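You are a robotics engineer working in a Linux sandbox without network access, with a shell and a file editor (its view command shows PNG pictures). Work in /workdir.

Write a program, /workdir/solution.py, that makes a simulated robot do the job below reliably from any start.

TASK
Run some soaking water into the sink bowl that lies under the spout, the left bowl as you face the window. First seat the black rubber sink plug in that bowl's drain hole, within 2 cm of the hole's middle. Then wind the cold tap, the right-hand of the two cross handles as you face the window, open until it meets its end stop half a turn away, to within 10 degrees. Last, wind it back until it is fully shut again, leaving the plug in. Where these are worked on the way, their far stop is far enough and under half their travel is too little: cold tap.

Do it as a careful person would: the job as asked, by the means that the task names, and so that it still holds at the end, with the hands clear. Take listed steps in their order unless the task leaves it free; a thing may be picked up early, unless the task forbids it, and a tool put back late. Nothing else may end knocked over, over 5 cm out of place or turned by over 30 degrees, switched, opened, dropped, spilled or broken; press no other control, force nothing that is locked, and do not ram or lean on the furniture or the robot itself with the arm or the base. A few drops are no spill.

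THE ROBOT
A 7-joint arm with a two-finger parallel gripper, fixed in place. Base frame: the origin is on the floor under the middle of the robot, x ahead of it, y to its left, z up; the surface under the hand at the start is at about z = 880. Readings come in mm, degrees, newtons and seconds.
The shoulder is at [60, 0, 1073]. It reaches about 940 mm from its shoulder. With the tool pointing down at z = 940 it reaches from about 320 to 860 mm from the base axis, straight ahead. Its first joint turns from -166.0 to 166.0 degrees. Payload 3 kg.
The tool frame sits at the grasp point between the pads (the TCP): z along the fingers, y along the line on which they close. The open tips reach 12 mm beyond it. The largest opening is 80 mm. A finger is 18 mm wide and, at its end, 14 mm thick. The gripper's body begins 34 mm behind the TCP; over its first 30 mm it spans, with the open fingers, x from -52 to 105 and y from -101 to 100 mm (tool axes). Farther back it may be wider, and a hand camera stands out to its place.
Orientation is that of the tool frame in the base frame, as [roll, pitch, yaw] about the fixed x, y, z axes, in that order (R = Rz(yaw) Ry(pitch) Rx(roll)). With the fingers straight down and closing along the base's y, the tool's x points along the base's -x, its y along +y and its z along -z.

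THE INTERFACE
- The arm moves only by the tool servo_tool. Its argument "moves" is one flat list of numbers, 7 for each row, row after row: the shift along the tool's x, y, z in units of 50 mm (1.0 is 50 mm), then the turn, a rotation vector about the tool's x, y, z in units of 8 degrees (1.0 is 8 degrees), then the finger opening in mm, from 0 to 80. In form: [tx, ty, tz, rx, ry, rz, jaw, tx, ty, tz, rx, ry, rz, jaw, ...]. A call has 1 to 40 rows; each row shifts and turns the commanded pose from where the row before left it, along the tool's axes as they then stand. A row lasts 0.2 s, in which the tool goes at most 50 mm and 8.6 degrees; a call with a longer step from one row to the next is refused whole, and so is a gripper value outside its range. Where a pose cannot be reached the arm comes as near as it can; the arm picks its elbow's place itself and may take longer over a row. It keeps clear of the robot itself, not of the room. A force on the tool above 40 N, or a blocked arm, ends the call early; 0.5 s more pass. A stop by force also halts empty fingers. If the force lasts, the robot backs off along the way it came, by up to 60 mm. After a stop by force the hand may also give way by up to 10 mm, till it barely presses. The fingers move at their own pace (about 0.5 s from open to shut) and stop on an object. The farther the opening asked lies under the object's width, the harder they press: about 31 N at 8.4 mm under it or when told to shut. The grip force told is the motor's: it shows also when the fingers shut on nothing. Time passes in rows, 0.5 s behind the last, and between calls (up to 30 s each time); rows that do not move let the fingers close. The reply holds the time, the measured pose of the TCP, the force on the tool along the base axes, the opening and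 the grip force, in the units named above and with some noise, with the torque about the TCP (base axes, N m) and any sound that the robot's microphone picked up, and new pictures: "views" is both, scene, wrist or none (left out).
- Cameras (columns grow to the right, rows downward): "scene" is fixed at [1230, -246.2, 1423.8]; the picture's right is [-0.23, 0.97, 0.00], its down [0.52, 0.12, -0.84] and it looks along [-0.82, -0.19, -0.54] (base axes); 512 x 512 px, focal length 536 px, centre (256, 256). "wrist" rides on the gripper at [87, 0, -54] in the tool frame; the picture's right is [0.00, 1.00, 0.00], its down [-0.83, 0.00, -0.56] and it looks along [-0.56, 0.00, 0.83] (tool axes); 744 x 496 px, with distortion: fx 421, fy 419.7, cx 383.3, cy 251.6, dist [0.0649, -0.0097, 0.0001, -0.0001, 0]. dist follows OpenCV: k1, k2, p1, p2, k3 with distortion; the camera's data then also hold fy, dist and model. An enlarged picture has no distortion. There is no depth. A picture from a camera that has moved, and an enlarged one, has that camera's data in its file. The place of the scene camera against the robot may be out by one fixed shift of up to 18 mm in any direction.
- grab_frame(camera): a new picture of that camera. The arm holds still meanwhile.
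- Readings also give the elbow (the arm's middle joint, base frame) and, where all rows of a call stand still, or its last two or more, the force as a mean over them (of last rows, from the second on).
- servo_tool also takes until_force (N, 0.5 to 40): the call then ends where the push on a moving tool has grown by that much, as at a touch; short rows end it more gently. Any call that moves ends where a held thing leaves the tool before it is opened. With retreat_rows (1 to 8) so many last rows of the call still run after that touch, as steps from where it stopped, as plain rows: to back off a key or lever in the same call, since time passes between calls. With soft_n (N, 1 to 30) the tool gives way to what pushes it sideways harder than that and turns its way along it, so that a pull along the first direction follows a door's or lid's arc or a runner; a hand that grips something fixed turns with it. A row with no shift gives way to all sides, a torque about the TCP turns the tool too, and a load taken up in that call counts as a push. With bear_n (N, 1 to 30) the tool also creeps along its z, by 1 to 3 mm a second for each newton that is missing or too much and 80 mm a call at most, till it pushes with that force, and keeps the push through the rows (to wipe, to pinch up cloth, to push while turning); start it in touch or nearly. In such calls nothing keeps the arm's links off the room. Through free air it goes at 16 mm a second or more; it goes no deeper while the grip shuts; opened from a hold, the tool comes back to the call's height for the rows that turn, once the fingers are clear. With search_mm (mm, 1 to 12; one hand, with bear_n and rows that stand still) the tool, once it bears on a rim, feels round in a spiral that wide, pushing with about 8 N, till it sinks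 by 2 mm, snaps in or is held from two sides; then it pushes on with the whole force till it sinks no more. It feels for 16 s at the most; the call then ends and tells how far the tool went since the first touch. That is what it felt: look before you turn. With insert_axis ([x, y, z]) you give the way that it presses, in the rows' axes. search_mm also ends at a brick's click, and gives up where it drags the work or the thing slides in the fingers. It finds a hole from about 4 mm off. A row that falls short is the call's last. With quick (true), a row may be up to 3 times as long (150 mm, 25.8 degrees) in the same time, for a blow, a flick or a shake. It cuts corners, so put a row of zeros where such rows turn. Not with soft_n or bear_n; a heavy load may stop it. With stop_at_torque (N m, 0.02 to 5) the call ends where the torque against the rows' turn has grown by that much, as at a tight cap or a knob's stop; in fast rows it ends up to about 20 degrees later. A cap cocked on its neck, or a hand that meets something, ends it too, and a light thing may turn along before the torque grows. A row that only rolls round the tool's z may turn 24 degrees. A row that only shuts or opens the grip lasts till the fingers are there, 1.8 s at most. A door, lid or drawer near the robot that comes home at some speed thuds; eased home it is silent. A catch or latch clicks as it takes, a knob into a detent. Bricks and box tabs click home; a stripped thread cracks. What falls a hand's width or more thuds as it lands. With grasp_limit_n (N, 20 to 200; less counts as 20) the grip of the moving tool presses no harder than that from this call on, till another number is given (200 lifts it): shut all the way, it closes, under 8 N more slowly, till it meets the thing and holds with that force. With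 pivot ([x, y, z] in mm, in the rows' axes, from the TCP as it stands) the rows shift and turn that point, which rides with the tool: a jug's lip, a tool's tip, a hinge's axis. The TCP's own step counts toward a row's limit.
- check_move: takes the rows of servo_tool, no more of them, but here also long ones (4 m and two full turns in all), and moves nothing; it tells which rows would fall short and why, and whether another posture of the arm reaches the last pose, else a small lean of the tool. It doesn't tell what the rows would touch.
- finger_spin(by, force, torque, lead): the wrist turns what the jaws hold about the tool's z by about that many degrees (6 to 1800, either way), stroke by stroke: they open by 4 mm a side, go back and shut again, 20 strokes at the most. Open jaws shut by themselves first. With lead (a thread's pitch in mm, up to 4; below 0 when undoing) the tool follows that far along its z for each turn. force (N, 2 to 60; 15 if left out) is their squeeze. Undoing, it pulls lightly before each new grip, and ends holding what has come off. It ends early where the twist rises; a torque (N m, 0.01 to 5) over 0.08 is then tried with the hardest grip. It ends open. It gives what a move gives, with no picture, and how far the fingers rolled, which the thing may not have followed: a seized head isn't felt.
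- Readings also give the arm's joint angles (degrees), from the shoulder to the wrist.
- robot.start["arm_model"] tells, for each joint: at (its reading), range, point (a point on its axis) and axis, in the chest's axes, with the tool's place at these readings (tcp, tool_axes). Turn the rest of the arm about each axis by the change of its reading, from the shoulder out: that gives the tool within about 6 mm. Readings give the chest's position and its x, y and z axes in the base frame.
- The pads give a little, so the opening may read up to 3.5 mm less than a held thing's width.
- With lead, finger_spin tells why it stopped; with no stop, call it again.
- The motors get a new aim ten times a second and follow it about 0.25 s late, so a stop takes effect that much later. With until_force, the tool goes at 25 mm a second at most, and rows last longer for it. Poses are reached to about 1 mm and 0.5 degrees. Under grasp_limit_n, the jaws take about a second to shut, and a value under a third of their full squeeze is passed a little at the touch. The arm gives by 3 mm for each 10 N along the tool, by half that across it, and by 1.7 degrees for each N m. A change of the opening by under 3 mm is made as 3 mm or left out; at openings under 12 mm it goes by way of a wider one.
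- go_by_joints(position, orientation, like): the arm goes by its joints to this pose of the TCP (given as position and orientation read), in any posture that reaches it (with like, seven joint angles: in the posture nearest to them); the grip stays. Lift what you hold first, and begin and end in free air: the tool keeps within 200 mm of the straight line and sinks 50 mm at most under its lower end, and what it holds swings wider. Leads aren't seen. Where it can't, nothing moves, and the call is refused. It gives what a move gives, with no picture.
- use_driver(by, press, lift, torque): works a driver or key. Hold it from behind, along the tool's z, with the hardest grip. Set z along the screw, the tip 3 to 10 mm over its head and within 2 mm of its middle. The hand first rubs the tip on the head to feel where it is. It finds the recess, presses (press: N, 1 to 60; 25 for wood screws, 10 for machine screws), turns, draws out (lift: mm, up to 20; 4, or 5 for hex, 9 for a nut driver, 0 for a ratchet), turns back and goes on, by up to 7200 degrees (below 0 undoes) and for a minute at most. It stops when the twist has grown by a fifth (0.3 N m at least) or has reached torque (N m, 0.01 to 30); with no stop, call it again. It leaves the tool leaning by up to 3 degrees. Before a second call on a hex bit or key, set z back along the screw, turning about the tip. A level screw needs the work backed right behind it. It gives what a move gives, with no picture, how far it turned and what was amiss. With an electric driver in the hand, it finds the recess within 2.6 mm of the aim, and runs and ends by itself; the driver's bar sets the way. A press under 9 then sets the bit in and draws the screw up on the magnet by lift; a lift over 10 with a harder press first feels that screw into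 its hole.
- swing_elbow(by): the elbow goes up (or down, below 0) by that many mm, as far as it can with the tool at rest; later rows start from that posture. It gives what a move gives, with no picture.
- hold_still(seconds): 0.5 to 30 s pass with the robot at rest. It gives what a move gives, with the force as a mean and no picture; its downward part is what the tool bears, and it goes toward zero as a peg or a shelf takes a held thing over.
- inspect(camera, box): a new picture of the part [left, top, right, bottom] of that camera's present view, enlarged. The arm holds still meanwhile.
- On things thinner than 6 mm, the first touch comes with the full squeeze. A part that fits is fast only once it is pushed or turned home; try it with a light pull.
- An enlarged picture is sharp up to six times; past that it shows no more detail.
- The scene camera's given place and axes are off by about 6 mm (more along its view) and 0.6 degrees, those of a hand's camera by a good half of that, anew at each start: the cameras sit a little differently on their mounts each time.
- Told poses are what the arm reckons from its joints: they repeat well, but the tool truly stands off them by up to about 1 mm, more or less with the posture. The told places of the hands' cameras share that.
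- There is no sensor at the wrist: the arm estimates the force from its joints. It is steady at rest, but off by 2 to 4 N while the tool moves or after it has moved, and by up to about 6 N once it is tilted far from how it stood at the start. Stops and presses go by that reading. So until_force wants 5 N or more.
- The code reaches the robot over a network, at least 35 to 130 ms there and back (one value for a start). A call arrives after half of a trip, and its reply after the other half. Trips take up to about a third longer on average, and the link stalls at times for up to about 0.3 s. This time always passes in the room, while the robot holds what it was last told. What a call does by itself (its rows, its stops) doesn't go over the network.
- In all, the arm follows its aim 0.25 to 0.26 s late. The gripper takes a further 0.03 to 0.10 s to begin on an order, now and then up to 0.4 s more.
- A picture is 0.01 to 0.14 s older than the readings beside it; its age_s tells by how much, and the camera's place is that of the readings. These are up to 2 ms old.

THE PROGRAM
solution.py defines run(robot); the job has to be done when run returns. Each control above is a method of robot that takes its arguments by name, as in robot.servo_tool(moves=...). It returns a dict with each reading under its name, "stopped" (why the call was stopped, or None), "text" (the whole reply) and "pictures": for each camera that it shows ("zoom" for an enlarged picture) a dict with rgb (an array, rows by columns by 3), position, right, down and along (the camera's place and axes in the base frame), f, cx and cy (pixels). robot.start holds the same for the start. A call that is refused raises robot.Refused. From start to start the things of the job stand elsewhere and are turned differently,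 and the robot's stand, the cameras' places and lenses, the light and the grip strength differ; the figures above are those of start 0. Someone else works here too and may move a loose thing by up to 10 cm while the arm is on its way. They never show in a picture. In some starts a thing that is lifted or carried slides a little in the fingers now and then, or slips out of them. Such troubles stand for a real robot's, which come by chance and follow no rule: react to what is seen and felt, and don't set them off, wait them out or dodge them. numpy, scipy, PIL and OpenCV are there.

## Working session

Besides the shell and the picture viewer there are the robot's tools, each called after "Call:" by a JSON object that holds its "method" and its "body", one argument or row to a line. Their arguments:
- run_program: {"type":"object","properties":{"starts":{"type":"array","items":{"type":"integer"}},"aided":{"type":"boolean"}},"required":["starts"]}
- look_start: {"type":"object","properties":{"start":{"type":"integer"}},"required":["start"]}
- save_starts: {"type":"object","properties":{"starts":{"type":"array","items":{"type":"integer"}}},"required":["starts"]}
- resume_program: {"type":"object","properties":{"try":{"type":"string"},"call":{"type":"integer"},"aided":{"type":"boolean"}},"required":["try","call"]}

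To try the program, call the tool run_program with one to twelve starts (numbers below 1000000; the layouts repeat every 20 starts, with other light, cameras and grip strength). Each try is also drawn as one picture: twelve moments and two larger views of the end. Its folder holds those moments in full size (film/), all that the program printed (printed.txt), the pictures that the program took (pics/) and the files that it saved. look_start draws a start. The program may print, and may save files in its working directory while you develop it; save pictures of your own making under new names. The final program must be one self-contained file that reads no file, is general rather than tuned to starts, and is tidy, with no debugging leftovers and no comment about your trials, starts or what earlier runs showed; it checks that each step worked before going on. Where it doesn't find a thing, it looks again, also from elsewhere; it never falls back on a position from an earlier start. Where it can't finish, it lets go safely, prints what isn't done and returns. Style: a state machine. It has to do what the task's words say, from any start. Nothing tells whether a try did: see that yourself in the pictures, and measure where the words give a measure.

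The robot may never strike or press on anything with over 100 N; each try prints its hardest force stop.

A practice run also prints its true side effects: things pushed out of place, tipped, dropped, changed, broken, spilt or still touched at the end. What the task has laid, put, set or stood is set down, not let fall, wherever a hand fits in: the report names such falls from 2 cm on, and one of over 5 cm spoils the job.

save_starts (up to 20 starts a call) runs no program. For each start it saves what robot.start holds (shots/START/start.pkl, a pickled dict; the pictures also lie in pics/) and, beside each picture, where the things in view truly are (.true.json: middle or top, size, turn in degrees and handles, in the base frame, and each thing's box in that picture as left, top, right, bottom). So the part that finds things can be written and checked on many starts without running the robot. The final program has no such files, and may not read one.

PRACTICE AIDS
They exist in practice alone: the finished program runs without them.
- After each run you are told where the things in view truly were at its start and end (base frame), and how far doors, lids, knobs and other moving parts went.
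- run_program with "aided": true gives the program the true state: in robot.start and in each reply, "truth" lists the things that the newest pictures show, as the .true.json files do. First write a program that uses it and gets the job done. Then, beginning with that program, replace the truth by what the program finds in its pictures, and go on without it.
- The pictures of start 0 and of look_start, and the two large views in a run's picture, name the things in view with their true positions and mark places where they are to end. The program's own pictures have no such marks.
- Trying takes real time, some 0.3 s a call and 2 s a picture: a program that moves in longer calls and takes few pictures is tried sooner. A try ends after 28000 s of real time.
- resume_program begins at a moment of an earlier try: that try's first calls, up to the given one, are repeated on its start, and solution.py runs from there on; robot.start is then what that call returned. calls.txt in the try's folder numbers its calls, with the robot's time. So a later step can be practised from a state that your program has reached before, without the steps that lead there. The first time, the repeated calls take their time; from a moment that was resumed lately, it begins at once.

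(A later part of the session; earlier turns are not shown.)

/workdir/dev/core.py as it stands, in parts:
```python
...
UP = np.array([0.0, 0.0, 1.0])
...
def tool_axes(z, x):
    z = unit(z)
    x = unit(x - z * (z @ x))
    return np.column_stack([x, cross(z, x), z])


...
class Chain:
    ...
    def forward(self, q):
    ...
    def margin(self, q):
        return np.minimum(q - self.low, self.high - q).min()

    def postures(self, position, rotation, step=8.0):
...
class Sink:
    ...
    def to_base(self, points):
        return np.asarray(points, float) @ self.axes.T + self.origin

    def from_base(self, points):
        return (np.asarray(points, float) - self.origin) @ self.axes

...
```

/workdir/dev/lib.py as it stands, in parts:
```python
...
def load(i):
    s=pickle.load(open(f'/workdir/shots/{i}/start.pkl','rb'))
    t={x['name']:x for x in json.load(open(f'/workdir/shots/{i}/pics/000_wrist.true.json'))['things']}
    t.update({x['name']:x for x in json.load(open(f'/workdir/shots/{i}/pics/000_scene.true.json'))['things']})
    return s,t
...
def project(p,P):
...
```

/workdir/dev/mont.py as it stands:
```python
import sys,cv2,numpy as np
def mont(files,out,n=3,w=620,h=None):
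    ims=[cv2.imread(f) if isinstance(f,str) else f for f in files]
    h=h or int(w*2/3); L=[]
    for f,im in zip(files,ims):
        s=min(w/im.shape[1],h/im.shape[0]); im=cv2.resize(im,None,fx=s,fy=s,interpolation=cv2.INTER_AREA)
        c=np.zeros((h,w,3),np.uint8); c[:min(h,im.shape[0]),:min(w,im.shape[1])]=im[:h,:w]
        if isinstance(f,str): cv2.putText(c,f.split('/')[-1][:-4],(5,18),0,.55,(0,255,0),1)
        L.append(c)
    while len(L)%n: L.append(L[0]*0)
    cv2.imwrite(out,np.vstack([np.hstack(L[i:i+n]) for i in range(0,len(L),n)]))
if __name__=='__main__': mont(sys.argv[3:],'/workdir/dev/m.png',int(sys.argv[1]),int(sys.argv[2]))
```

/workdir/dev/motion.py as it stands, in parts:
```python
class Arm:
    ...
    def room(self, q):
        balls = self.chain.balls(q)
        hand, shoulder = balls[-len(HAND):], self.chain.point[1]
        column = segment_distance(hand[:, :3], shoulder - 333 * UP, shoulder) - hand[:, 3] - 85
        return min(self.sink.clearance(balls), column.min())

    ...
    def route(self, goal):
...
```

Call:
{"method": "run_program", "body": {
  "starts": [3,13,14,5],
  "aided": true
}}

```text
start 3: the program ran to its end; ended at 111 s after 71 calls; force stops 0; side effects: none; picture: runs/004_start3/film.png
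truly, at the start (base frame, mm): sink plug middle [197.0, -402.0, 895.0], turned -11.0 degrees; left bowl plug hole top [699.0, -328.0, 738.0], turned -135.0 degrees; cold tap middle [606.0, -561.0, 1049.0], turned to 0.0 degrees (shut 0.0, open 180.0)
truly, at the end (base frame, mm): sink plug middle [700.0, -329.0, 753.0], turned -35.0 degrees; left bowl plug hole top [699.0, -328.0, 738.0], turned -135.0 degrees; cold tap middle [606.0, -561.0, 1049.0], turned to 0.0 degrees (shut 0.0, open 180.0)
truly, parts that move: cold tap turns from 0 (shut) to 180 (open) degrees: 0 at the start, 0 to 0 on the way, 0 at the end; swivel spout turns from 0 (shut) to 104 (open) degrees: 0 at the start, 0 to 0 on the way, 0 at the end; hot tap turns from 0 (shut) to 180 (open) degrees: 0 at the start, 0 to 0 on the way, 0 at the end
 -0.07] w 45.1 0.1  
{'name': 'sink plug', 'centre': [700.0, -329.0, 753.0], 'size': [54.0, 54.0, 30.0], 'yaw': -35.0, 'tilt': 0, 'foot_top_z': [738.0, 768.0], 'handles': [[700.0, -329.0, 763.0]]}
out 47.9 uvz [-170.2   49.6 1050.4] q [-19.   7.   2. 113.   0.  60. 110.] F [-0.8, -2.5, 2.2] T [0.32, -0.03, -0.09] w 45.1 0.0  
tap posture [-109.4   78.5   81.2  100.2  159.    34.6   53. ] 9 60 -6.6395696435696365
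pre [-125.4   77.    82.   122.8  158.1   41.7   52. ] 5.856406275269933
close 75.6 uvz [  60.8 -232.2 1044.7] q [-114.   76.   80.  107.  159.   37.   55.] F [2.2, -1.2, 0.3] T [0.26, 0.16, -0.15] w 62.1 0.1  
at 77.4 uvz [  89.9 -230.  1049.6] q [-109.   76.   80.  101.  159.   36.   56.] F [2.7, -1.5, -0.1] T [0.28, 0.1, -0.26] w 62.1 0.1  
grip 79.5 uvz [  89.9 -229.8 1049.2] q [-109.   76.   80.  101.  159.   36.   55.] F [3.4, -1.8, 1.4] T [0.08, 0.28, -0.29] w 35.2 23.4  
turn 54.3 82.3 uvz [  89.9 -229.8 1049.2] q [-103.   55.   66.  103.  161.   42.   22.] F [3.4, -0.6, -1.9] T [0.17, -0.12, -0.2] w 34.8 21.7  
turn 109.2 85.1 uvz [  90.1 -229.8 1049.2] q [-96.  45.  56. 103. 163.  45. -22.] F [1.0, -2.5, 0.5] T [0.4, 0.03, 0.38] w 35.2 23.7  
turn 164.3 87.9 uvz [  89.9 -229.8 1049.2] q [-96.  45.  56. 104. 164.  45. -78.] F [2.1, -1.8, 3.0] T [0.54, 0.22, -0.14] w 35.4 21.0  
turn 180.1 89.5 uvz [  90.  -229.7 1049.2] q [-96.  46.  57. 104. 165.  45. -95.] F [2.9, -0.5, 2.5] T [0.57, -0.07, -0.45] w 35.2 20.8 stopped in row 5: the torque grew by the amount asked; the commanded pose is now the measured one 
back 125.4 92.3 uvz [  90.4 -230.  1049.3] q [-107.   68.   76.  102.  161.   39.  -64.] F [2.5, -1.4, 0.4] T [0.53, 0.08, -0.37] w 35.5 21.5  
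back 70.6 95.5 uvz [  90.5 -230.1 1049.3] q [-110.   81.   82.  100.  161.   34.  -23.] F [3.1, -1.6, -0.5] T [0.2, -0.04, -0.36] w 34.9 19.7  
back 15.5 98.3 uvz [  90.4 -230.  1049.3] q [-110.   83.   84.  100.  160.   34.   31.] F [2.5, -0.2, 0.9] T [0.15, -0.31, -0.35] w 34.9 19.9  
back 0.0 99.9 uvz [  90.6 -230.  1049.3] q [-110.   83.   83.  100.  160.   35.   47.] F [2.6, -3.0, -0.5] T [0.17, 0.12, -0.07] w 35.2 19.7 stopped in row 5: the torque grew by the amount asked; the commanded pose is now the measured one 
open 101.1 uvz [  90.6 -230.  1049.3] q [-110.   83.   83.  100.  160.   35.   47.] F [2.3, -3.0, -0.1] T [0.34, 0.01, 0.01] w 62.2 0.0  
away 102.6 uvz [  -8.5 -235.6 1035.4] q [-126.   82.   83.  123.  159.   42.   45.] F [2.9, -1.5, -0.4] T [0.33, -0.2, -0.34] w 62.2 0.0

start 13: the program ran to its end; ended at 126 s after 85 calls; force stops 0; side effects: none; picture: runs/004_start13/film.png
truly, at the start (base frame, mm): sink plug middle [286.0, -397.0, 895.0], turned -111.0 degrees; left bowl plug hole top [262.0, -776.0, 738.0], turned -180.0 degrees; cold tap middle [32.0, -876.0, 1049.0], turned to 0.0 degrees (shut 0.0, open 180.0); swivel spout middle [197.0, -878.0, 1215.0], turned to 0.0 degrees (shut 0.0, open 104.0)
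truly, at the end (base frame, mm): sink plug middle [264.0, -777.0, 753.0], turned -129.0 degrees; left bowl plug hole top [262.0, -776.0, 738.0], turned -180.0 degrees; cold tap middle [32.0, -876.0, 1049.0], turned to 0.0 degrees (shut 0.0, open 180.0)
truly, parts that move: cold tap turns from 0 (shut) to 180 (open) degrees: 0 at the start, 0 to 0 on the way, 0 at the end; swivel spout turns from 0 (shut) to 104 (open) degrees: 0 at the start, 0 to 0 on the way, 0 at the end; hot tap turns from 0 (shut) to 180 (open) degrees: 0 at the start, 0 to 0 on the way, 0 at the end
ug', 'centre': [264.0, -777.0, 753.0], 'size': [54.0, 54.0, 30.0], 'yaw': -129.0, 'tilt': 0, 'foot_top_z': [738.0, 768.0], 'handles': [[264.0, -777.0, 763.0]]}
out 63.6 uvz [-170.6   49.9 1050.2] q [-63.  18.  -4.  97.   1.  62. 104.] F [0.1, -0.1, -0.5] T [0.09, -0.04, 0.08] w 44.7 0.1  
tap posture [-130.4   63.5   59.1   70.6  159.    22.9   81. ] 6 30 -5.603738101046062
pre [-149.7   52.8   65.5  102.   161.9   35.4   80. ] 2.0585808695839205
close 89.4 uvz [  59.8 -232.8 1047.9] q [-136.   58.   59.   82.  161.   28.   82.] F [0.7, 2.1, -1.7] T [-0.24, -0.05, -0.1] w 61.8 0.0  
at 91.4 uvz [  90.2 -229.3 1048.7] q [-130.   62.   57.   71.  159.   23.   83.] F [0.0, 1.5, -2.5] T [-0.36, -0.01, 0.1] w 61.8 0.1  
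grip 93.5 uvz [  90.2 -229.8 1049.2] q [-129.   62.   57.   71.  159.   23.   82.] F [-0.3, 0.9, -1.5] T [-0.4, 0.48, -0.19] w 35.4 23.7  
turn 53.9 96.3 uvz [  90.3 -229.8 1049.3] q [-119.   52.   38.   73.  162.   28.   45.] F [0.6, 0.2, -2.2] T [-0.17, 0.0, -0.1] w 35.1 22.8  
turn 109.1 99.2 uvz [  90.2 -229.8 1049.3] q [-107.   46.   20.   74.  163.   30.    3.] F [0.2, 1.4, -1.1] T [0.01, -0.18, 0.06] w 35.1 23.4  
turn 163.9 101.9 uvz [  90.3 -229.8 1049.2] q [-104.   46.   16.   74.  163.   30.  -49.] F [-0.6, 1.1, -0.8] T [-0.1, -0.07, -0.16] w 35.4 23.8  
turn 180.2 103.5 uvz [  90.  -229.8 1049.2] q [-104.   46.   17.   74.  164.   30.  -67.] F [-0.6, 0.6, -2.4] T [-0.35, -0.3, -0.12] w 35.4 21.6 stopped in row 6: the torque grew by the amount asked; the commanded pose is now the measured one 
back 125.4 106.7 uvz [  89.9 -229.8 1049.2] q [-119.   52.   38.   73.  163.   27.  -27.] F [-3.1, -0.6, -2.4] T [-0.23, -0.06, 0.43] w 35.1 25.6  
back 70.6 109.5 uvz [  89.8 -229.9 1049.3] q [-129.   62.   57.   71.  160.   23.   11.] F [0.0, 2.0, -2.1] T [-0.48, -0.05, 0.0] w 35.1 24.9  
back 15.5 112.2 uvz [  90.1 -229.9 1049.3] q [-136.   79.   77.   68.  161.   18.   40.] F [-0.4, 1.8, -1.8] T [-0.55, -0.12, -0.11] w 35.1 26.4  
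back 0.1 113.7 uvz [  90.3 -229.9 1049.2] q [-137.   81.   80.   68.  162.   18.   52.] F [-0.8, 2.3, -1.1] T [-0.04, 0.09, -0.11] w 35.1 26.4 stopped in row 5: the torque grew by the amount asked; the commanded pose is now the measured one 
open 114.9 uvz [  90.2 -229.9 1049.2] q [-137.   81.   80.   68.  162.   18.   52.] F [0.4, 2.2, -1.2] T [-0.25, -0.08, 0.01] w 62.1 0.1  
away 116.2 uvz [  -9.4 -237.8 1043.8] q [-156.   70.   77.  101.  164.   32.   57.] F [0.9, 0.4, -2.3] T [-0.32, -0.18, -0.1] w 62.1 0.1

start 14: the program ran to its end; ended at 113 s after 72 calls; force stops 0; side effects: none; picture: runs/004_start14/film.png
truly, at the start (base frame, mm): sink plug middle [270.0, -130.0, 895.0], turned -165.0 degrees; left bowl plug hole top [699.0, -328.0, 738.0], turned -135.0 degrees; cold tap middle [606.0, -561.0, 1049.0], turned to 0.0 degrees (shut 0.0, open 180.0)
truly, at the end (base frame, mm): sink plug middle [700.0, -328.0, 753.0], turned 100.0 degrees; left bowl plug hole top [699.0, -328.0, 738.0], turned -135.0 degrees; cold tap middle [606.0, -561.0, 1049.0], turned to -0.0 degrees (shut 0.0, open 180.0)
truly, parts that move: cold tap turns from 0 (shut) to 180 (open) degrees: 0 at the start, 0 to 0 on the way, -0 at the end; hot tap turns from 0 (shut) to 180 (open) degrees: 0 at the start, 0 to 0 on the way, 0 at the end; swivel spout turns from 0 (shut) to 104 (open) degrees: 0 at the start, 0 to 0 on the way, 0 at the end
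44.9 0.0  
{'name': 'sink plug', 'centre': [700.0, -328.0, 753.0], 'size': [54.0, 54.0, 30.0], 'yaw': 100.0, 'tilt': 0, 'foot_top_z': [738.0, 768.0], 'handles': [[700.0, -328.0, 763.0]]}
out 49.0 uvz [-168.9   50.1 1050.4] q [-35.   6.  16. 116.  10.  56. 102.] F [-1.5, 0.8, 0.9] T [-0.04, -0.05, -0.02] w 44.9 0.1  
tap posture [-109.5   78.5   81.2  100.2  159.    34.6   53. ] 9 60 -6.678625205099095
pre [-125.5   77.    82.   122.8  158.1   41.8   52. ] 5.885394593883348
close 77.0 uvz [  60.8 -232.2 1045.2] q [-114.   76.   80.  108.  159.   38.   55.] F [2.3, 2.0, -0.3] T [0.26, -0.19, -0.72] w 62.0 0.0  
at 78.8 uvz [  89.6 -229.6 1048.9] q [-109.   76.   80.  101.  158.   36.   56.] F [1.4, 2.1, -0.4] T [0.1, -0.14, -0.59] w 62.0 0.0  
grip 81.4 uvz [  89.6 -229.7 1048.4] q [-109.   76.   80.  101.  159.   36.   56.] F [0.9, 3.0, -2.4] T [-0.13, 0.02, -0.4] w 35.3 23.4  
turn 54.2 84.2 uvz [  89.7 -229.9 1048.4] q [-103.   56.   66.  103.  160.   42.   22.] F [2.2, 2.1, -5.3] T [-0.05, -0.19, -0.37] w 34.6 21.7  
turn 109.4 87.0 uvz [  90.2 -229.7 1048.2] q [-94.  44.  54. 104. 163.  46. -20.] F [2.3, 0.6, -5.3] T [0.19, -0.11, -0.14] w 35.3 23.0  
turn 164.4 89.8 uvz [  89.7 -230.1 1048.2] q [-94.  43.  54. 104. 164.  45. -75.] F [1.3, 1.8, -5.5] T [0.22, -0.13, -0.37] w 35.3 23.8  
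turn 180.1 91.4 uvz [  89.2 -230.1 1048.1] q [-95.  44.  55. 104. 164.  46. -93.] F [0.8, 3.1, -1.3] T [0.38, -0.38, -0.63] w 35.3 22.9 stopped in row 5: the torque grew by the amount asked; the commanded pose is now the measured one 
back 125.7 94.6 uvz [  89.9 -230.  1048.3] q [-106.   62.   71.  102.  161.   40.  -57.] F [5.4, 1.9, -1.6] T [0.05, -0.16, -0.85] w 35.3 23.8  
back 70.3 97.4 uvz [  89.6 -229.9 1048.3] q [-110.   81.   82.  100.  160.   34.  -22.] F [5.1, -0.1, -0.3] T [0.17, -0.01, -0.54] w 35.0 22.0  
back 15.4 101.1 uvz [  89.4 -229.8 1048.2] q [-110.   83.   83.  100.  159.   34.   32.] F [1.2, -0.1, 1.0] T [-0.07, -0.21, -0.23] w 35.0 21.8  
back 0.7 102.6 uvz [  89.2 -230.  1048.2] q [-110.   82.   83.  100.  159.   35.   48.] F [3.1, 3.0, 1.2] T [-0.03, -0.14, -0.69] w 35.3 22.2 stopped in row 5: the torque grew by the amount asked; the commanded pose is now the measured one 
open 103.8 uvz [  89.2 -230.  1048.2] q [-110.   82.   83.  100.  159.   35.   48.] F [2.0, 2.1, -0.6] T [0.12, -0.08, -0.63] w 62.0 0.0  
away 105.2 uvz [  -9.8 -235.8 1034.2] q [-126.   83.   83.  123.  158.   42.   46.] F [1.3, 0.6, -0.9] T [0.0, -0.16, -0.36] w 62.0 0.1

start 5: the program crashed; ended at 2 s after 3 calls; force stops 0; side effects: none; picture: runs/004_start5/film.png
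truly, at the start (base frame, mm): sink plug middle [265.0, 181.0, 895.0], turned -30.0 degrees; left bowl plug hole top [726.0, 312.0, 738.0], turned -90.0 degrees; cold tap middle [826.0, 82.0, 1049.0], turned to 0.0 degrees (shut 0.0, open 180.0); swivel spout middle [828.0, 247.0, 1215.0], turned to 0.0 degrees (shut 0.0, open 104.0)
truly, at the end (base frame, mm): sink plug middle [265.0, 181.0, 895.0], turned -30.0 degrees; left bowl plug hole top [726.0, 312.0, 738.0], turned -90.0 degrees; cold tap middle [826.0, 82.0, 1049.0], turned to 0.0 degrees (shut 0.0, open 180.0)
truly, parts that move: cold tap turns from 0 (shut) to 180 (open) degrees: 0 at the start, 0 to 0 on the way, 0 at the end; swivel spout turns from 0 (shut) to 104 (open) degrees: 0 at the start, 0 to 0 on the way, 0 at the end
plug [-461. -131.  908.] 273.4702908909851
grasp [-18.1 -87.3  78.7 170.7  78.4  89.2  51. ] [ 0.  0. -1.]
Traceback (most recent call last):
  File "solution.py", line 232, in run
    try: run2(robot,data)
         ~~~~^^^^^^^^^^^^
  File "solution.py", line 261, in run2
    q0=near(plug-R[:,2]*70,R,qg); a.travel(q0); look(f'plug{attempt}_0')
                                  ~~~~~~~~^^^^
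  File "solution.py", line 221, in travel
    reply = self.note(self.robot.go_by_joints(position=position.tolist(), like=q.tolist(),
                      ~~~~~~~~~~~~~~~~~~~~~~~^^^^^^^^^^^^^^^^^^^^^^^^^^^^^^^^^^^^^^^^^^^^^
Refused: it found no way there; nothing moved
```

```bash
cd /workdir; ls dev runs runs/004_start3; for s in 3 13 14; do echo == $s; head -22 runs/004_start$s/printed.txt | cut -c1-200; done; cat runs/004_start5/calls.txt
```

```text
dev:
all_scene.png
all_wrist.png
base.py
core.py
e1.py
e2.py
e3.py
g1.py
k1.py
k2.py
k3.py
k4.py
k5.py
kin.py
lib.py
m.png
m2.png
med.png
mont.py
motion.py

runs:
002_start18
003_start18
004_start13
004_start14
004_start3
004_start5

runs/004_start3:
calls.txt
data.pkl
film
film.png
pics
printed.txt
solution.py
== 3
plug [-302.6 -407.3  908. ] 424.8094402717529
grasp [-59.   -4.1 -12.4 151.4  -1.6  32.7  35. ] [ 0.  0. -1.]
down 21.3 uvz [-302.9 -407.3  908.3] q [-59.  -4. -12. 151.  -2.  33.  35.] F [-0.7, 0.6, 2.7] T [0.01, 0.21, -0.01] w 45.0 0.1  
grip 23.3 uvz [-303.5 -407.2  908.7] q [-59.  -4. -12. 152.  -2.  33.  35.] F [0.5, -0.9, 2.0] T [0.04, 0.19, -0.03] w 13.7 18.8  
lift 24.4 uvz [-302.2 -406.7  952.9] q [-59. -10. -12. 150.  -3.  40.  36.] F [1.4, -1.6, 0.4] T [0.19, 0.18, -0.23] w 13.0 20.5  
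seat [-28.7  54.    1.9  82.   -2.2  44.  101. ] 0
above 29.5 uvz [-75.4  49.1 945. ] q [-23.  28.   2.  99.  -1.  54. 106.] F [-0.2, -1.8, 2.8] T [0.06, 0.06, -0.19] w 12.8 18.9  
in 31.8 uvz [-39.7  20.9 850.3] q [-26.  40.   2.  94.  -2.  46. 104.] F [0.8, -0.1, 1.7] T [-0.01, -0.08, -0.12] w 12.8 19.3  
over 32.8 uvz [  0.1   0.8 844.8] q [-28.  46.   2.  85.  -1.  50. 101.] F [-0.1, -0.5, 1.7] T [0.02, 0.03, -0.12] w 12.8 19.7  
near 34.2 uvz [  0.5  -0.1 778.4] q [-29.  53.   2.  82.  -2.  45. 101.] F [0.5, -0.6, 1.3] T [-0.02, 0.14, 0.02] w 12.8 18.8  
touch 36.7 uvz [  0.6   0.1 767.9] q [-29.  54.   2.  82.  -2.  44. 101.] F [-0.3, 1.5, 2.9] T [-0.25, 0.04, -0.04] w 12.8 19.6 stopped in row 9: the force on the tool changed by as much as was asked;
press 39.3 uvz [  2.5   0.4 763.9] q [-28.  55.   2.  81.  -2.  44. 101.] F [-9.0, 2.5, 28.6] T [0.09, -0.16, 0.01] w 13.2 20.2  
relax 40.1 uvz [  2.7   0.4 763.7] q [-29.  55.   2.  81.  -2.  44. 101.] F [-5.9, 2.9, 26.4] T [0.03, 0.01, -0.01] w 13.2 20.7  
open 42.2 uvz [  2.5   0.4 763.5] q [-29.  55.   2.  81.  -2.  44. 101.] F [0.3, -0.3, 0.8] T [0.03, -0.01, -0.04] w 45.1 0.1  
up 43.3 uvz [ -2.2  -1.6 805.2] q [-28.  50.   1.  84.  -2.  48. 101.] F [-0.2, 1.3, 0.4] T [-0.1, -0.02, -0.07] w 45.1 0.1  
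{'name': 'sink plug', 'centre': [700.0, -329.0, 753.0], 'size': [54.0, 54.0, 30.0], 'yaw': -35.0, 'tilt': 0, 'foot_top_z': [738.0, 768.0], 'handles': [[700.0, -329.0, 763.0]]}
out 47.9 uvz [-170.2   49.6 1050.4] q [-19.   7.   2. 113.   0.  60. 110.] F [-0.8, -2.5, 2.2] T [0.32, -0.03, -0.09] w 45.1 0.0  
tap posture [-109.4   78.5   81.2  100.2  159.    34.6   53. ] 9 60 -6.6395696435696365
pre [-125.4   77.    82.   122.8  158.1   41.7   52. ] 5.856406275269933
close 75.6 uvz [  60.8 -232.2 1044.7] q [-114.   76.   80.  107.  159.   37.   55.] F [2.2, -1.2, 0.3] T [0.26, 0.16, -0.15] w 62.1 0.1  
at 77.4 uvz [  89.9 -230.  1049.6] q [-109.   76.   80.  101.  159.   36.   56.] F [2.7, -1.5, -0.1] T [0.28, 0.1, -0.26] w 62.1 0.1  
grip 79.5 uvz [  89.9 -229.8 1049.2] q [-109.   76.   80.  101.  159.   36.   55.] F [3.4, -1.8, 1.4] T [0.08, 0.28, -0.29] w 35.2 23.4  
== 13
plug [-379.   24.  908.] 456.73363134325893
grasp [-23.    0.8 -37.2 145.4   0.9  33.9  59. ] [ 0.  0. -1.]
MOVED {'name': 'sink plug', 'centre': [347.0, -353.0, 895.0], 'size': [54.0, 54.0, 30.0], 'yaw': -107.0, 'tilt': 0, 'foot_top_z': [880.0, 910.0], 'handles': [[347.0, -353.0, 905.0]]}
plug [-423.   85.  908.] 454.8707618653896
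grasp [-37.1   0.4 -13.8 145.8   0.2  33.8  99. ] [ 0.  0. -1.]
down 38.9 uvz [-422.6   84.6  907.7] q [-36.   0. -15. 146.   1.  33.  98.] F [0.3, 1.2, 1.0] T [-0.04, -0.03, 0.11] w 45.0 0.1  
grip 41.0 uvz [-422.6   84.5  907.8] q [-36.   0. -15. 146.   1.  33.  99.] F [0.2, 1.3, 1.0] T [-0.07, -0.06, 0.08] w 14.4 17.3  
lift 42.0 uvz [-423.2   85.4  953.5] q [-36.  -6. -15. 144.  -2.  41. 101.] F [0.8, 0.0, -0.9] T [-0.02, 0.04, -0.12] w 12.6 23.5  
seat [-75.9  76.    1.3  40.7  -1.4  61.2  97. ] 2
above 45.5 uvz [-75.   50.3 945.1] q [-70.  42.  -1.  76.   0.  61. 101.] F [0.5, 0.1, -1.3] T [0.0, 0.05, 0.07] w 12.6 23.6  
in 47.1 uvz [-40.   20.2 849.5] q [-72.  54.  -2.  68.   2.  55.  98.] F [0.0, 0.0, -1.0] T [-0.03, -0.07, 0.01] w 12.6 23.3  
over 48.8 uvz [ -0.3  -0.5 845.5] q [-74.  65.  -2.  49.   3.  64.  96.] F [0.2, 1.0, 0.2] T [-0.12, -0.02, -0.03] w 12.6 23.4  
near 50.8 uvz [  0.2   0.3 778.4] q [-74.  75.  -3.  42.   3.  62.  96.] F [0.2, 1.3, 0.9] T [-0.17, -0.01, 0.05] w 12.6 23.7  
touch 53.5 uvz [  0.2   0.3 765.5] q [-74.  77.  -3.  39.   3.  62.  96.] F [-0.1, 1.0, 1.7] T [-0.07, 0.03, 0.01] w 12.6 23.4 stopped in row 10: the force on the tool changed by as much as was asked;
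press 56.0 uvz [  3.3   1.1 764.8] q [-74.  80.  -3.  35.   3.  64.  96.] F [-2.3, 14.8, 25.7] T [-0.19, 0.07, 0.01] w 12.9 24.8  
relax 56.8 uvz [  3.4   1.1 764.8] q [-74.  80.  -3.  35.   3.  64.  96.] F [-2.3, 14.6, 25.8] T [-0.22, 0.06, 0.01] w 12.9 24.7  
open 58.4 uvz [  4.    1.3 763.7] q [-74.  79.  -3.  35.   3.  63.  96.] F [0.1, 1.1, 0.2] T [-0.21, -0.06, 0.09] w 44.7 0.0  
up 59.5 uvz [ -2.6  -0.9 804.3] q [-74.  70.  -4.  46.   4.  63.  95.] F [0.9, 0.6, -0.6] T [0.02, -0.16, -0.03] w 44.7 0.0  
{'name': 'sink plug', 'centre': [264.0, -777.0, 753.0], 'size': [54.0, 54.0, 30.0], 'yaw': -129.0, 'tilt': 0, 'foot_top_z': [738.0, 768.0], 'handles': [[264.0, -777.0, 763.0]]}
out 63.6 uvz [-170.6   49.9 1050.2] q [-63.  18.  -4.  97.   1.  62. 104.] F [0.1, -0.1, -0.5] T [0.09, -0.04, 0.08] w 44.7 0.1  
tap posture [-130.4   63.5   59.1   70.6  159.    22.9   81. ] 6 30 -5.603738101046062
pre [-149.7   52.8   65.5  102.   161.9   35.4   80. ] 2.0585808695839205
== 14
plug [-443.4 -163.3  908. ] 246.81807094295183
grasp [-95.3 -93.4  79.1 168.2  72.  101.6 -53. ] [ 0.2 -0.  -1. ]
down 21.9 uvz [-443.5 -164.2  907.7] q [-92. -82.  76. 169.  68.  91. -50.] F [-0.9, -0.1, 1.0] T [0.09, 0.03, 0.15] w 44.9 0.0  
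grip 23.9 uvz [-443.6 -164.1  907.9] q [-92. -82.  76. 169.  68.  91. -50.] F [-0.8, 0.2, 1.4] T [0.07, 0.06, 0.12] w 13.5 18.8  
lift 25.0 uvz [-442.9 -162.6  953.6] q [-93. -84.  67. 167.  58.  96. -50.] F [-1.1, 0.3, 1.7] T [-0.06, 0.01, 0.02] w 12.2 33.3  
seat [-40.6  54.8  14.6  83.6  -2.9  41.7  97. ] 0
above 31.2 uvz [-74.7  50.3 945. ] q [-37.  28.  15. 102.   4.  49. 101.] F [-1.7, 1.0, 0.0] T [-0.13, -0.05, 0.02] w 11.6 32.5  
in 32.7 uvz [-40.9  19.  850.3] q [-37.  40.  12.  96.   3.  43.  97.] F [-0.1, 0.7, 1.0] T [-0.06, 0.05, 0.1] w 11.6 32.8  
over 33.8 uvz [  0.2   0.5 844.5] q [-38.  46.  11.  86.   3.  48.  96.] F [-1.0, -0.3, 0.5] T [0.06, 0.0, 0.01] w 11.6 32.4  
near 35.2 uvz [ -0.2  -0.4 778.5] q [-38.  53.  11.  84.   1.  42.  95.] F [-0.4, 0.9, 1.7] T [-0.04, 0.04, -0.02] w 11.6 32.6  
touch 37.4 uvz [  0.3   0.1 767.3] q [-38.  54.  11.  84.   1.  42.  95.] F [-1.0, -1.0, 3.3] T [0.16, 0.0, 0.09] w 11.6 33.2 stopped in row 7: the force on the tool changed by as much as was asked; t
press 40.0 uvz [  2.8   1.6 764.2] q [-38.  55.  11.  83.   1.  41.  94.] F [-10.0, 2.1, 26.9] T [0.05, 0.12, -0.02] w 12.2 33.1  
relax 40.9 uvz [  2.9   1.6 764.1] q [-38.  55.  11.  82.   1.  42.  95.] F [-7.0, 1.3, 25.7] T [-0.2, -0.08, -0.03] w 12.2 32.8  
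open 43.0 uvz [  2.9   1.5 763.9] q [-37.  55.  11.  82.   2.  42.  94.] F [-1.0, 0.7, 1.6] T [0.01, -0.08, -0.02] w 44.9 0.0  
up 44.0 uvz [ -3.1   2.  804.7] q [-37.  50.  11.  85.   2.  45.  95.] F [-0.7, 0.1, 1.2] T [0.05, -0.01, 0.13] w 44.9 0.0  
{'name': 'sink plug', 'centre': [700.0, -328.0, 753.0], 'size': [54.0, 54.0, 30.0], 'yaw': 100.0, 'tilt': 0, 'foot_top_z': [738.0, 768.0], 'handles': [[700.0, -328.0, 763.0]]}
out 49.0 uvz [-168.9   50.1 1050.4] q [-35.   6.  16. 116.  10.  56. 102.] F [-1.5, 0.8, 0.9] T [-0.04, -0.05, -0.02] w 44.9 0.1  
tap posture [-109.5   78.5   81.2  100.2  159.    34.6   53. ] 9 60 -6.678625205099095
pre [-125.5   77.    82.   122.8  158.1   41.8   52. ] 5.885394593883348
close 77.0 uvz [  60.8 -232.2 1045.2] q [-114.   76.   80.  108.  159.   38.   55.] F [2.3, 2.0, -0.3] T [0.26, -0.19, -0.72] w 62.0 0.0  
at 78.8 uvz [  89.6 -229.6 1048.9] q [-109.   76.   80.  101.  158.   36.   56.] F [1.4, 2.1, -0.4] T [0.1, -0.14, -0.59] w 62.0 0.0  
grip 81.4 uvz [  89.6 -229.7 1048.4] q [-109.   76.   80.  101.  159.   36.   56.] F [0.9, 3.0, -2.4] T [-0.13, 0.02, -0.4] w 35.3 23.4  
1 1.5 s go_by_joints
2 1.6 s grab_frame
```

View /workdir/runs/004_start3/film.png

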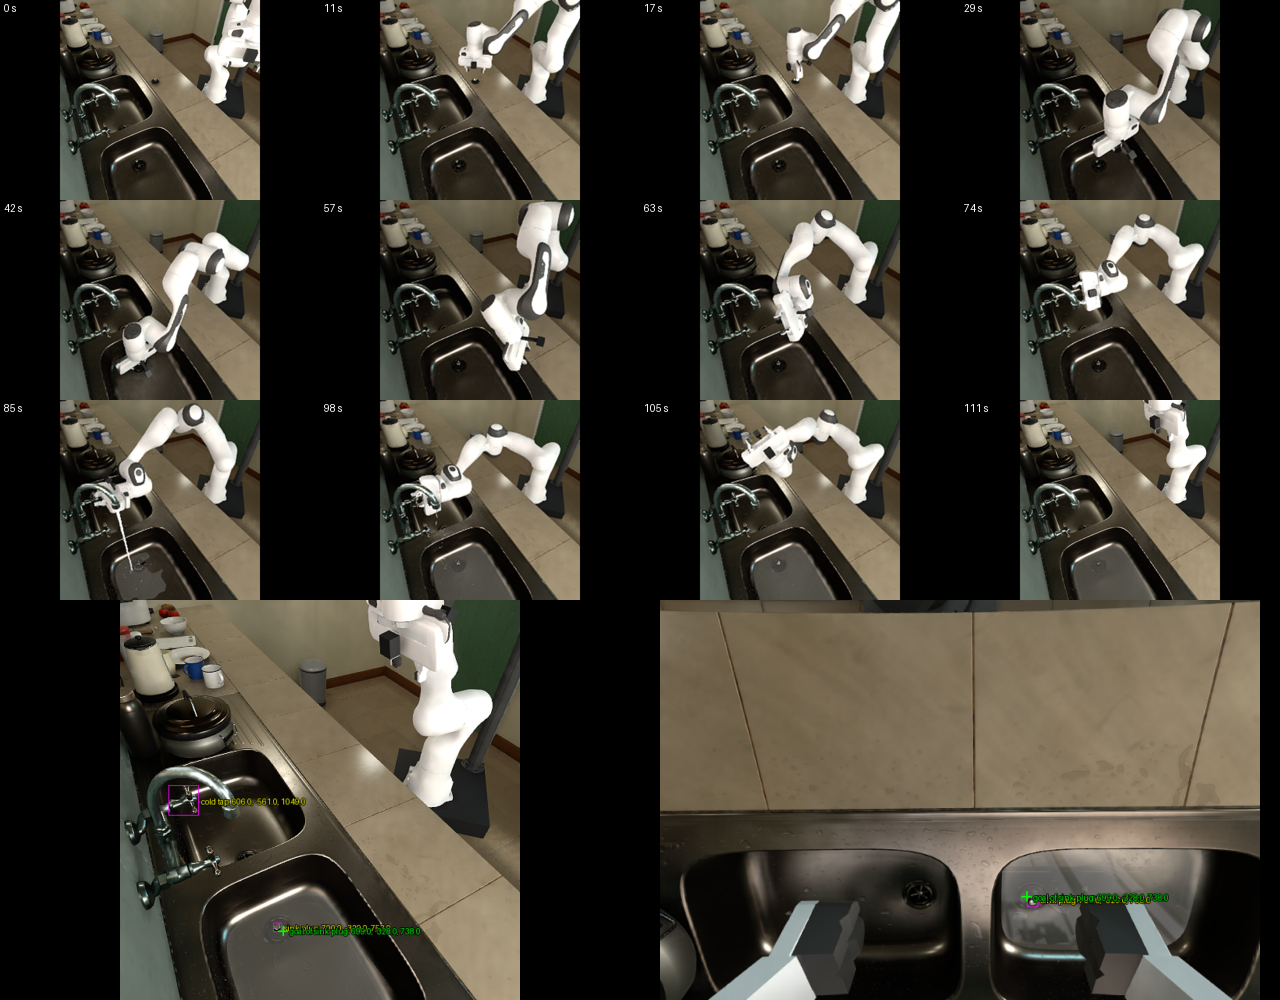

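```bash
cd /workdir/dev; cat > k6.py <<'E'
from lib import load
exec(open('core.py').read()+open('motion.py').read())
np.set_printoptions(precision=0,suppress=True,linewidth=200)
class R_: pass
st,t=load(5); r=R_(); r.start=st; a=Arm(r); c=a.chain; h=t['left bowl plug hole']; s=a.sink=Sink(*h['top'][:2],h['yaw']+90)
R=tool_axes(-UP-.25*s.u,-s.u)
q=max(c.postures(s.to_base([-380,-125,1300]),R),key=lambda q:min(c.margin(q),8)*6+min(a.room(q),30)-0.08*np.abs(q-a.q).sum()); a.q=q; print(q)
qg=np.array([-18.1,-87.3,78.7,170.7,78.4,89.2,51.]); P,R=c.forward(qg)[:2]
q0=min(c.postures(P-R[:,2]*70,R,2),key=lambda q:np.abs(q-qg).sum()-15*min(c.margin(q),6)); print(q0,a.route(q0))
for k in np.linspace(0,1,11):
    qq=q+(q0-q)*k; print(qq,s.from_base(c.forward(qq)[0]),c.forward(qq)[1][:,2].round(2)*100,round(a.room(qq)))
E
python3 k6.py; cat ../runs/004_start14/calls.txt | head -14
```

```text
[ -2. -30.  21. 110.  15. 112.  19.]
[-20. -86.  63. 167.  63.  93.  52.] [array([-20., -86.,  63., 167.,  63.,  93.,  52.])]
[ -2. -30.  21. 110.  15. 112.  19.] [-380. -125. 1300.] [-24.  -0. -97.] 269
[ -3. -36.  25. 116.  20. 110.  22.] [-411.  -98. 1280.] [-23.   1. -97.] 270
[ -5. -41.  29. 121.  24. 108.  26.] [-439.  -74. 1255.] [-23.   2. -97.] 253
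[ -7. -47.  33. 127.  29. 106.  29.] [-462.  -56. 1224.] [-22.   2. -98.] 232
[ -9. -53.  37. 133.  34. 104.  32.] [-479.  -44. 1189.] [-21.   2. -98.] 205
[-11. -58.  42. 138.  39. 102.  36.] [-490.  -39. 1151.] [-20.   2. -98.] 181
[-12. -64.  46. 144.  43. 100.  39.] [-495.  -41. 1112.] [-18.   2. -98.] 157
[-14. -70.  50. 150.  48.  98.  42.] [-493.  -51. 1073.] [-15.   2. -99.] 136
[-16. -75.  54. 156.  53.  96.  45.] [-486.  -69. 1036.] [-11.   2. -99.] 117
[-18. -81.  58. 161.  58.  94.  49.] [-475.  -96. 1004.] [  -6.    1. -100.] 86
[-20. -86.  63. 167.  63.  93.  52.] [-461. -131.  978.] [  -0.   -0. -100.] 62
1 1.7 s go_by_joints
2 3.4 s go_by_joints
3 3.5 s grab_frame
4 6.2 s go_by_joints
5 6.3 s grab_frame
6 8.0 s go_by_joints
7 9.7 s go_by_joints
8 9.8 s grab_frame
9 11.5 s go_by_joints
10 13.2 s go_by_joints
11 13.3 s grab_frame
12 15.4 s go_by_joints
13 17.3 s go_by_joints
14 19.2 s go_by_joints
```

```bash
cd /workdir/dev; cat > g2.py <<'E'
from lib import *
from mont import mont
L=[]
for i in (1,3,5,17,4,12):
    s,t=load(i); p=s['pictures']['scene']; im=(255*(p['rgb']/255.)**.55).astype(np.uint8)[:,:,::-1].copy()
    im=cv2.resize(im,None,fx=2,fy=2,interpolation=cv2.INTER_CUBIC)
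    for (x,y),col in (((-100,0),(0,0,255)),((-200,0),(0,255,0)),((-300,0),(255,0,0))):
        for z in range(700,1500,50):
            q=project(p,[x,y,z])*2; cv2.circle(im,(int(q[0]),int(q[1])),2,col,-1)
    L.append(im[:640,384:] if i!=4 else im[:640,:640])
mont(L,'m.png',3,560,560)
E
python3 g2.py
```

```text
(no output)
```

View /workdir/dev/m.png

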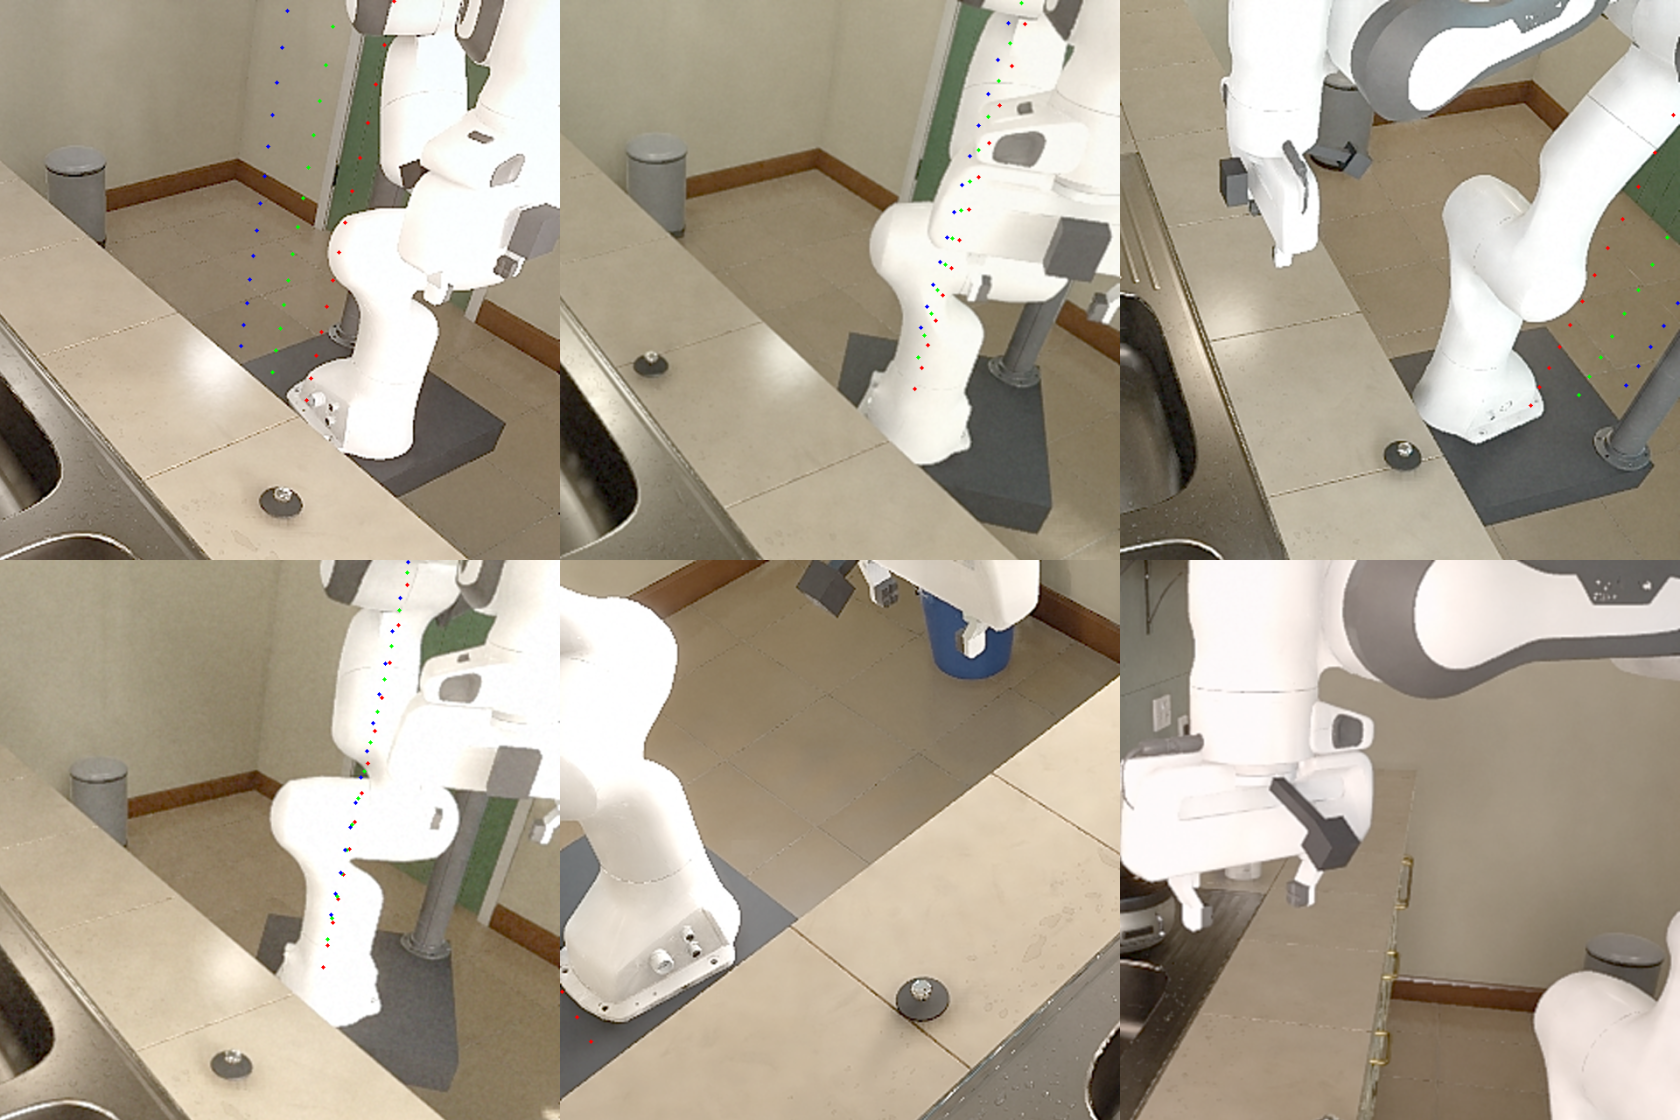

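```bash
cd /workdir/dev; python3 -c "
from lib import *
A=np.zeros((3,3));b=np.zeros(3);rays=[]
for i,(x,y) in ((3,(451.4,212.6)),(5,(477.7,256)),(17,(434.9,219.4)),(1,(392,191.4))):
    p=load(i)[0]['pictures']['scene']; d=p['along']+p['right']*(x-p['cx'])/p['f']+p['down']*(y-p['cy'])/p['f']; d/=np.linalg.norm(d)
    M=np.eye(3)-np.outer(d,d); A+=M; b+=M@p['position']; rays.append((M,p['position']))
X=np.linalg.solve(A,b); print(X,[np.linalg.norm(M@(X-o)).round() for M,o in rays])
"; grep -n "" motion.py | sed -n 40,80p
```

```text
[-164.22290087  163.66188569  744.03625294] [np.float64(13.0), np.float64(8.0), np.float64(13.0), np.float64(10.0)]
40:    def grip(self, jaw, **options):
41:        self.jaw = jaw
42:        return self.servo([[0, 0, 0, 0, 0, 0, jaw]] * 2, **options)
43:
44:    def room(self, q):
45:        balls = self.chain.balls(q)
46:        hand, shoulder = balls[-len(HAND):], self.chain.point[1]
47:        column = segment_distance(hand[:, :3], shoulder - 333 * UP, shoulder) - hand[:, 3] - 85
48:        return min(self.sink.clearance(balls), column.min())
49:
50:    def leg_room(self, a, b):
51:        n = int(np.abs(b - a).max() / 4) + 2
52:        return min(self.room(a + (b - a) * k) for k in np.linspace(0, 1, n))
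53:
54:    def route(self, goal):
55:        need = min(25.0, self.room(self.q) - 3, self.room(goal) - 3)
56:        if self.leg_room(self.q, goal) >= need:
57:            return [goal]
58:        rng = np.random.default_rng(0)
59:        for spread in np.linspace(8, 50, 600):
60:            via = self.q + (goal - self.q) * rng.uniform(0.15, 0.85) + rng.normal(0, spread, 7)
61:            via = np.clip(via, self.chain.low + 5, self.chain.high - 5)
62:            if self.room(via) > need and self.leg_room(self.q, via) >= need and self.leg_room(via, goal) >= need:
63:                return [via, goal]
64:        raise Trouble("no free way for the arm")
65:
66:    def travel(self, goal):
67:        for end in self.route(goal):
68:            begin = self.q
69:            for k in np.linspace(0, 1, int(np.abs(end - begin).max() / 60) + 2)[1:]:
70:                q = begin + (end - begin) * k
71:                position, rotation = self.chain.forward(q)[:2]
72:                reply = self.note(self.robot.go_by_joints(position=position.tolist(), like=q.tolist(),
73:                                                         orientation=Rot.from_matrix(rotation).as_euler("xyz", degrees=True).tolist()))
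74:                if reply['stopped']:
75:                    print('GBJ STOP', reply['stopped']); return reply
76:        return reply
```

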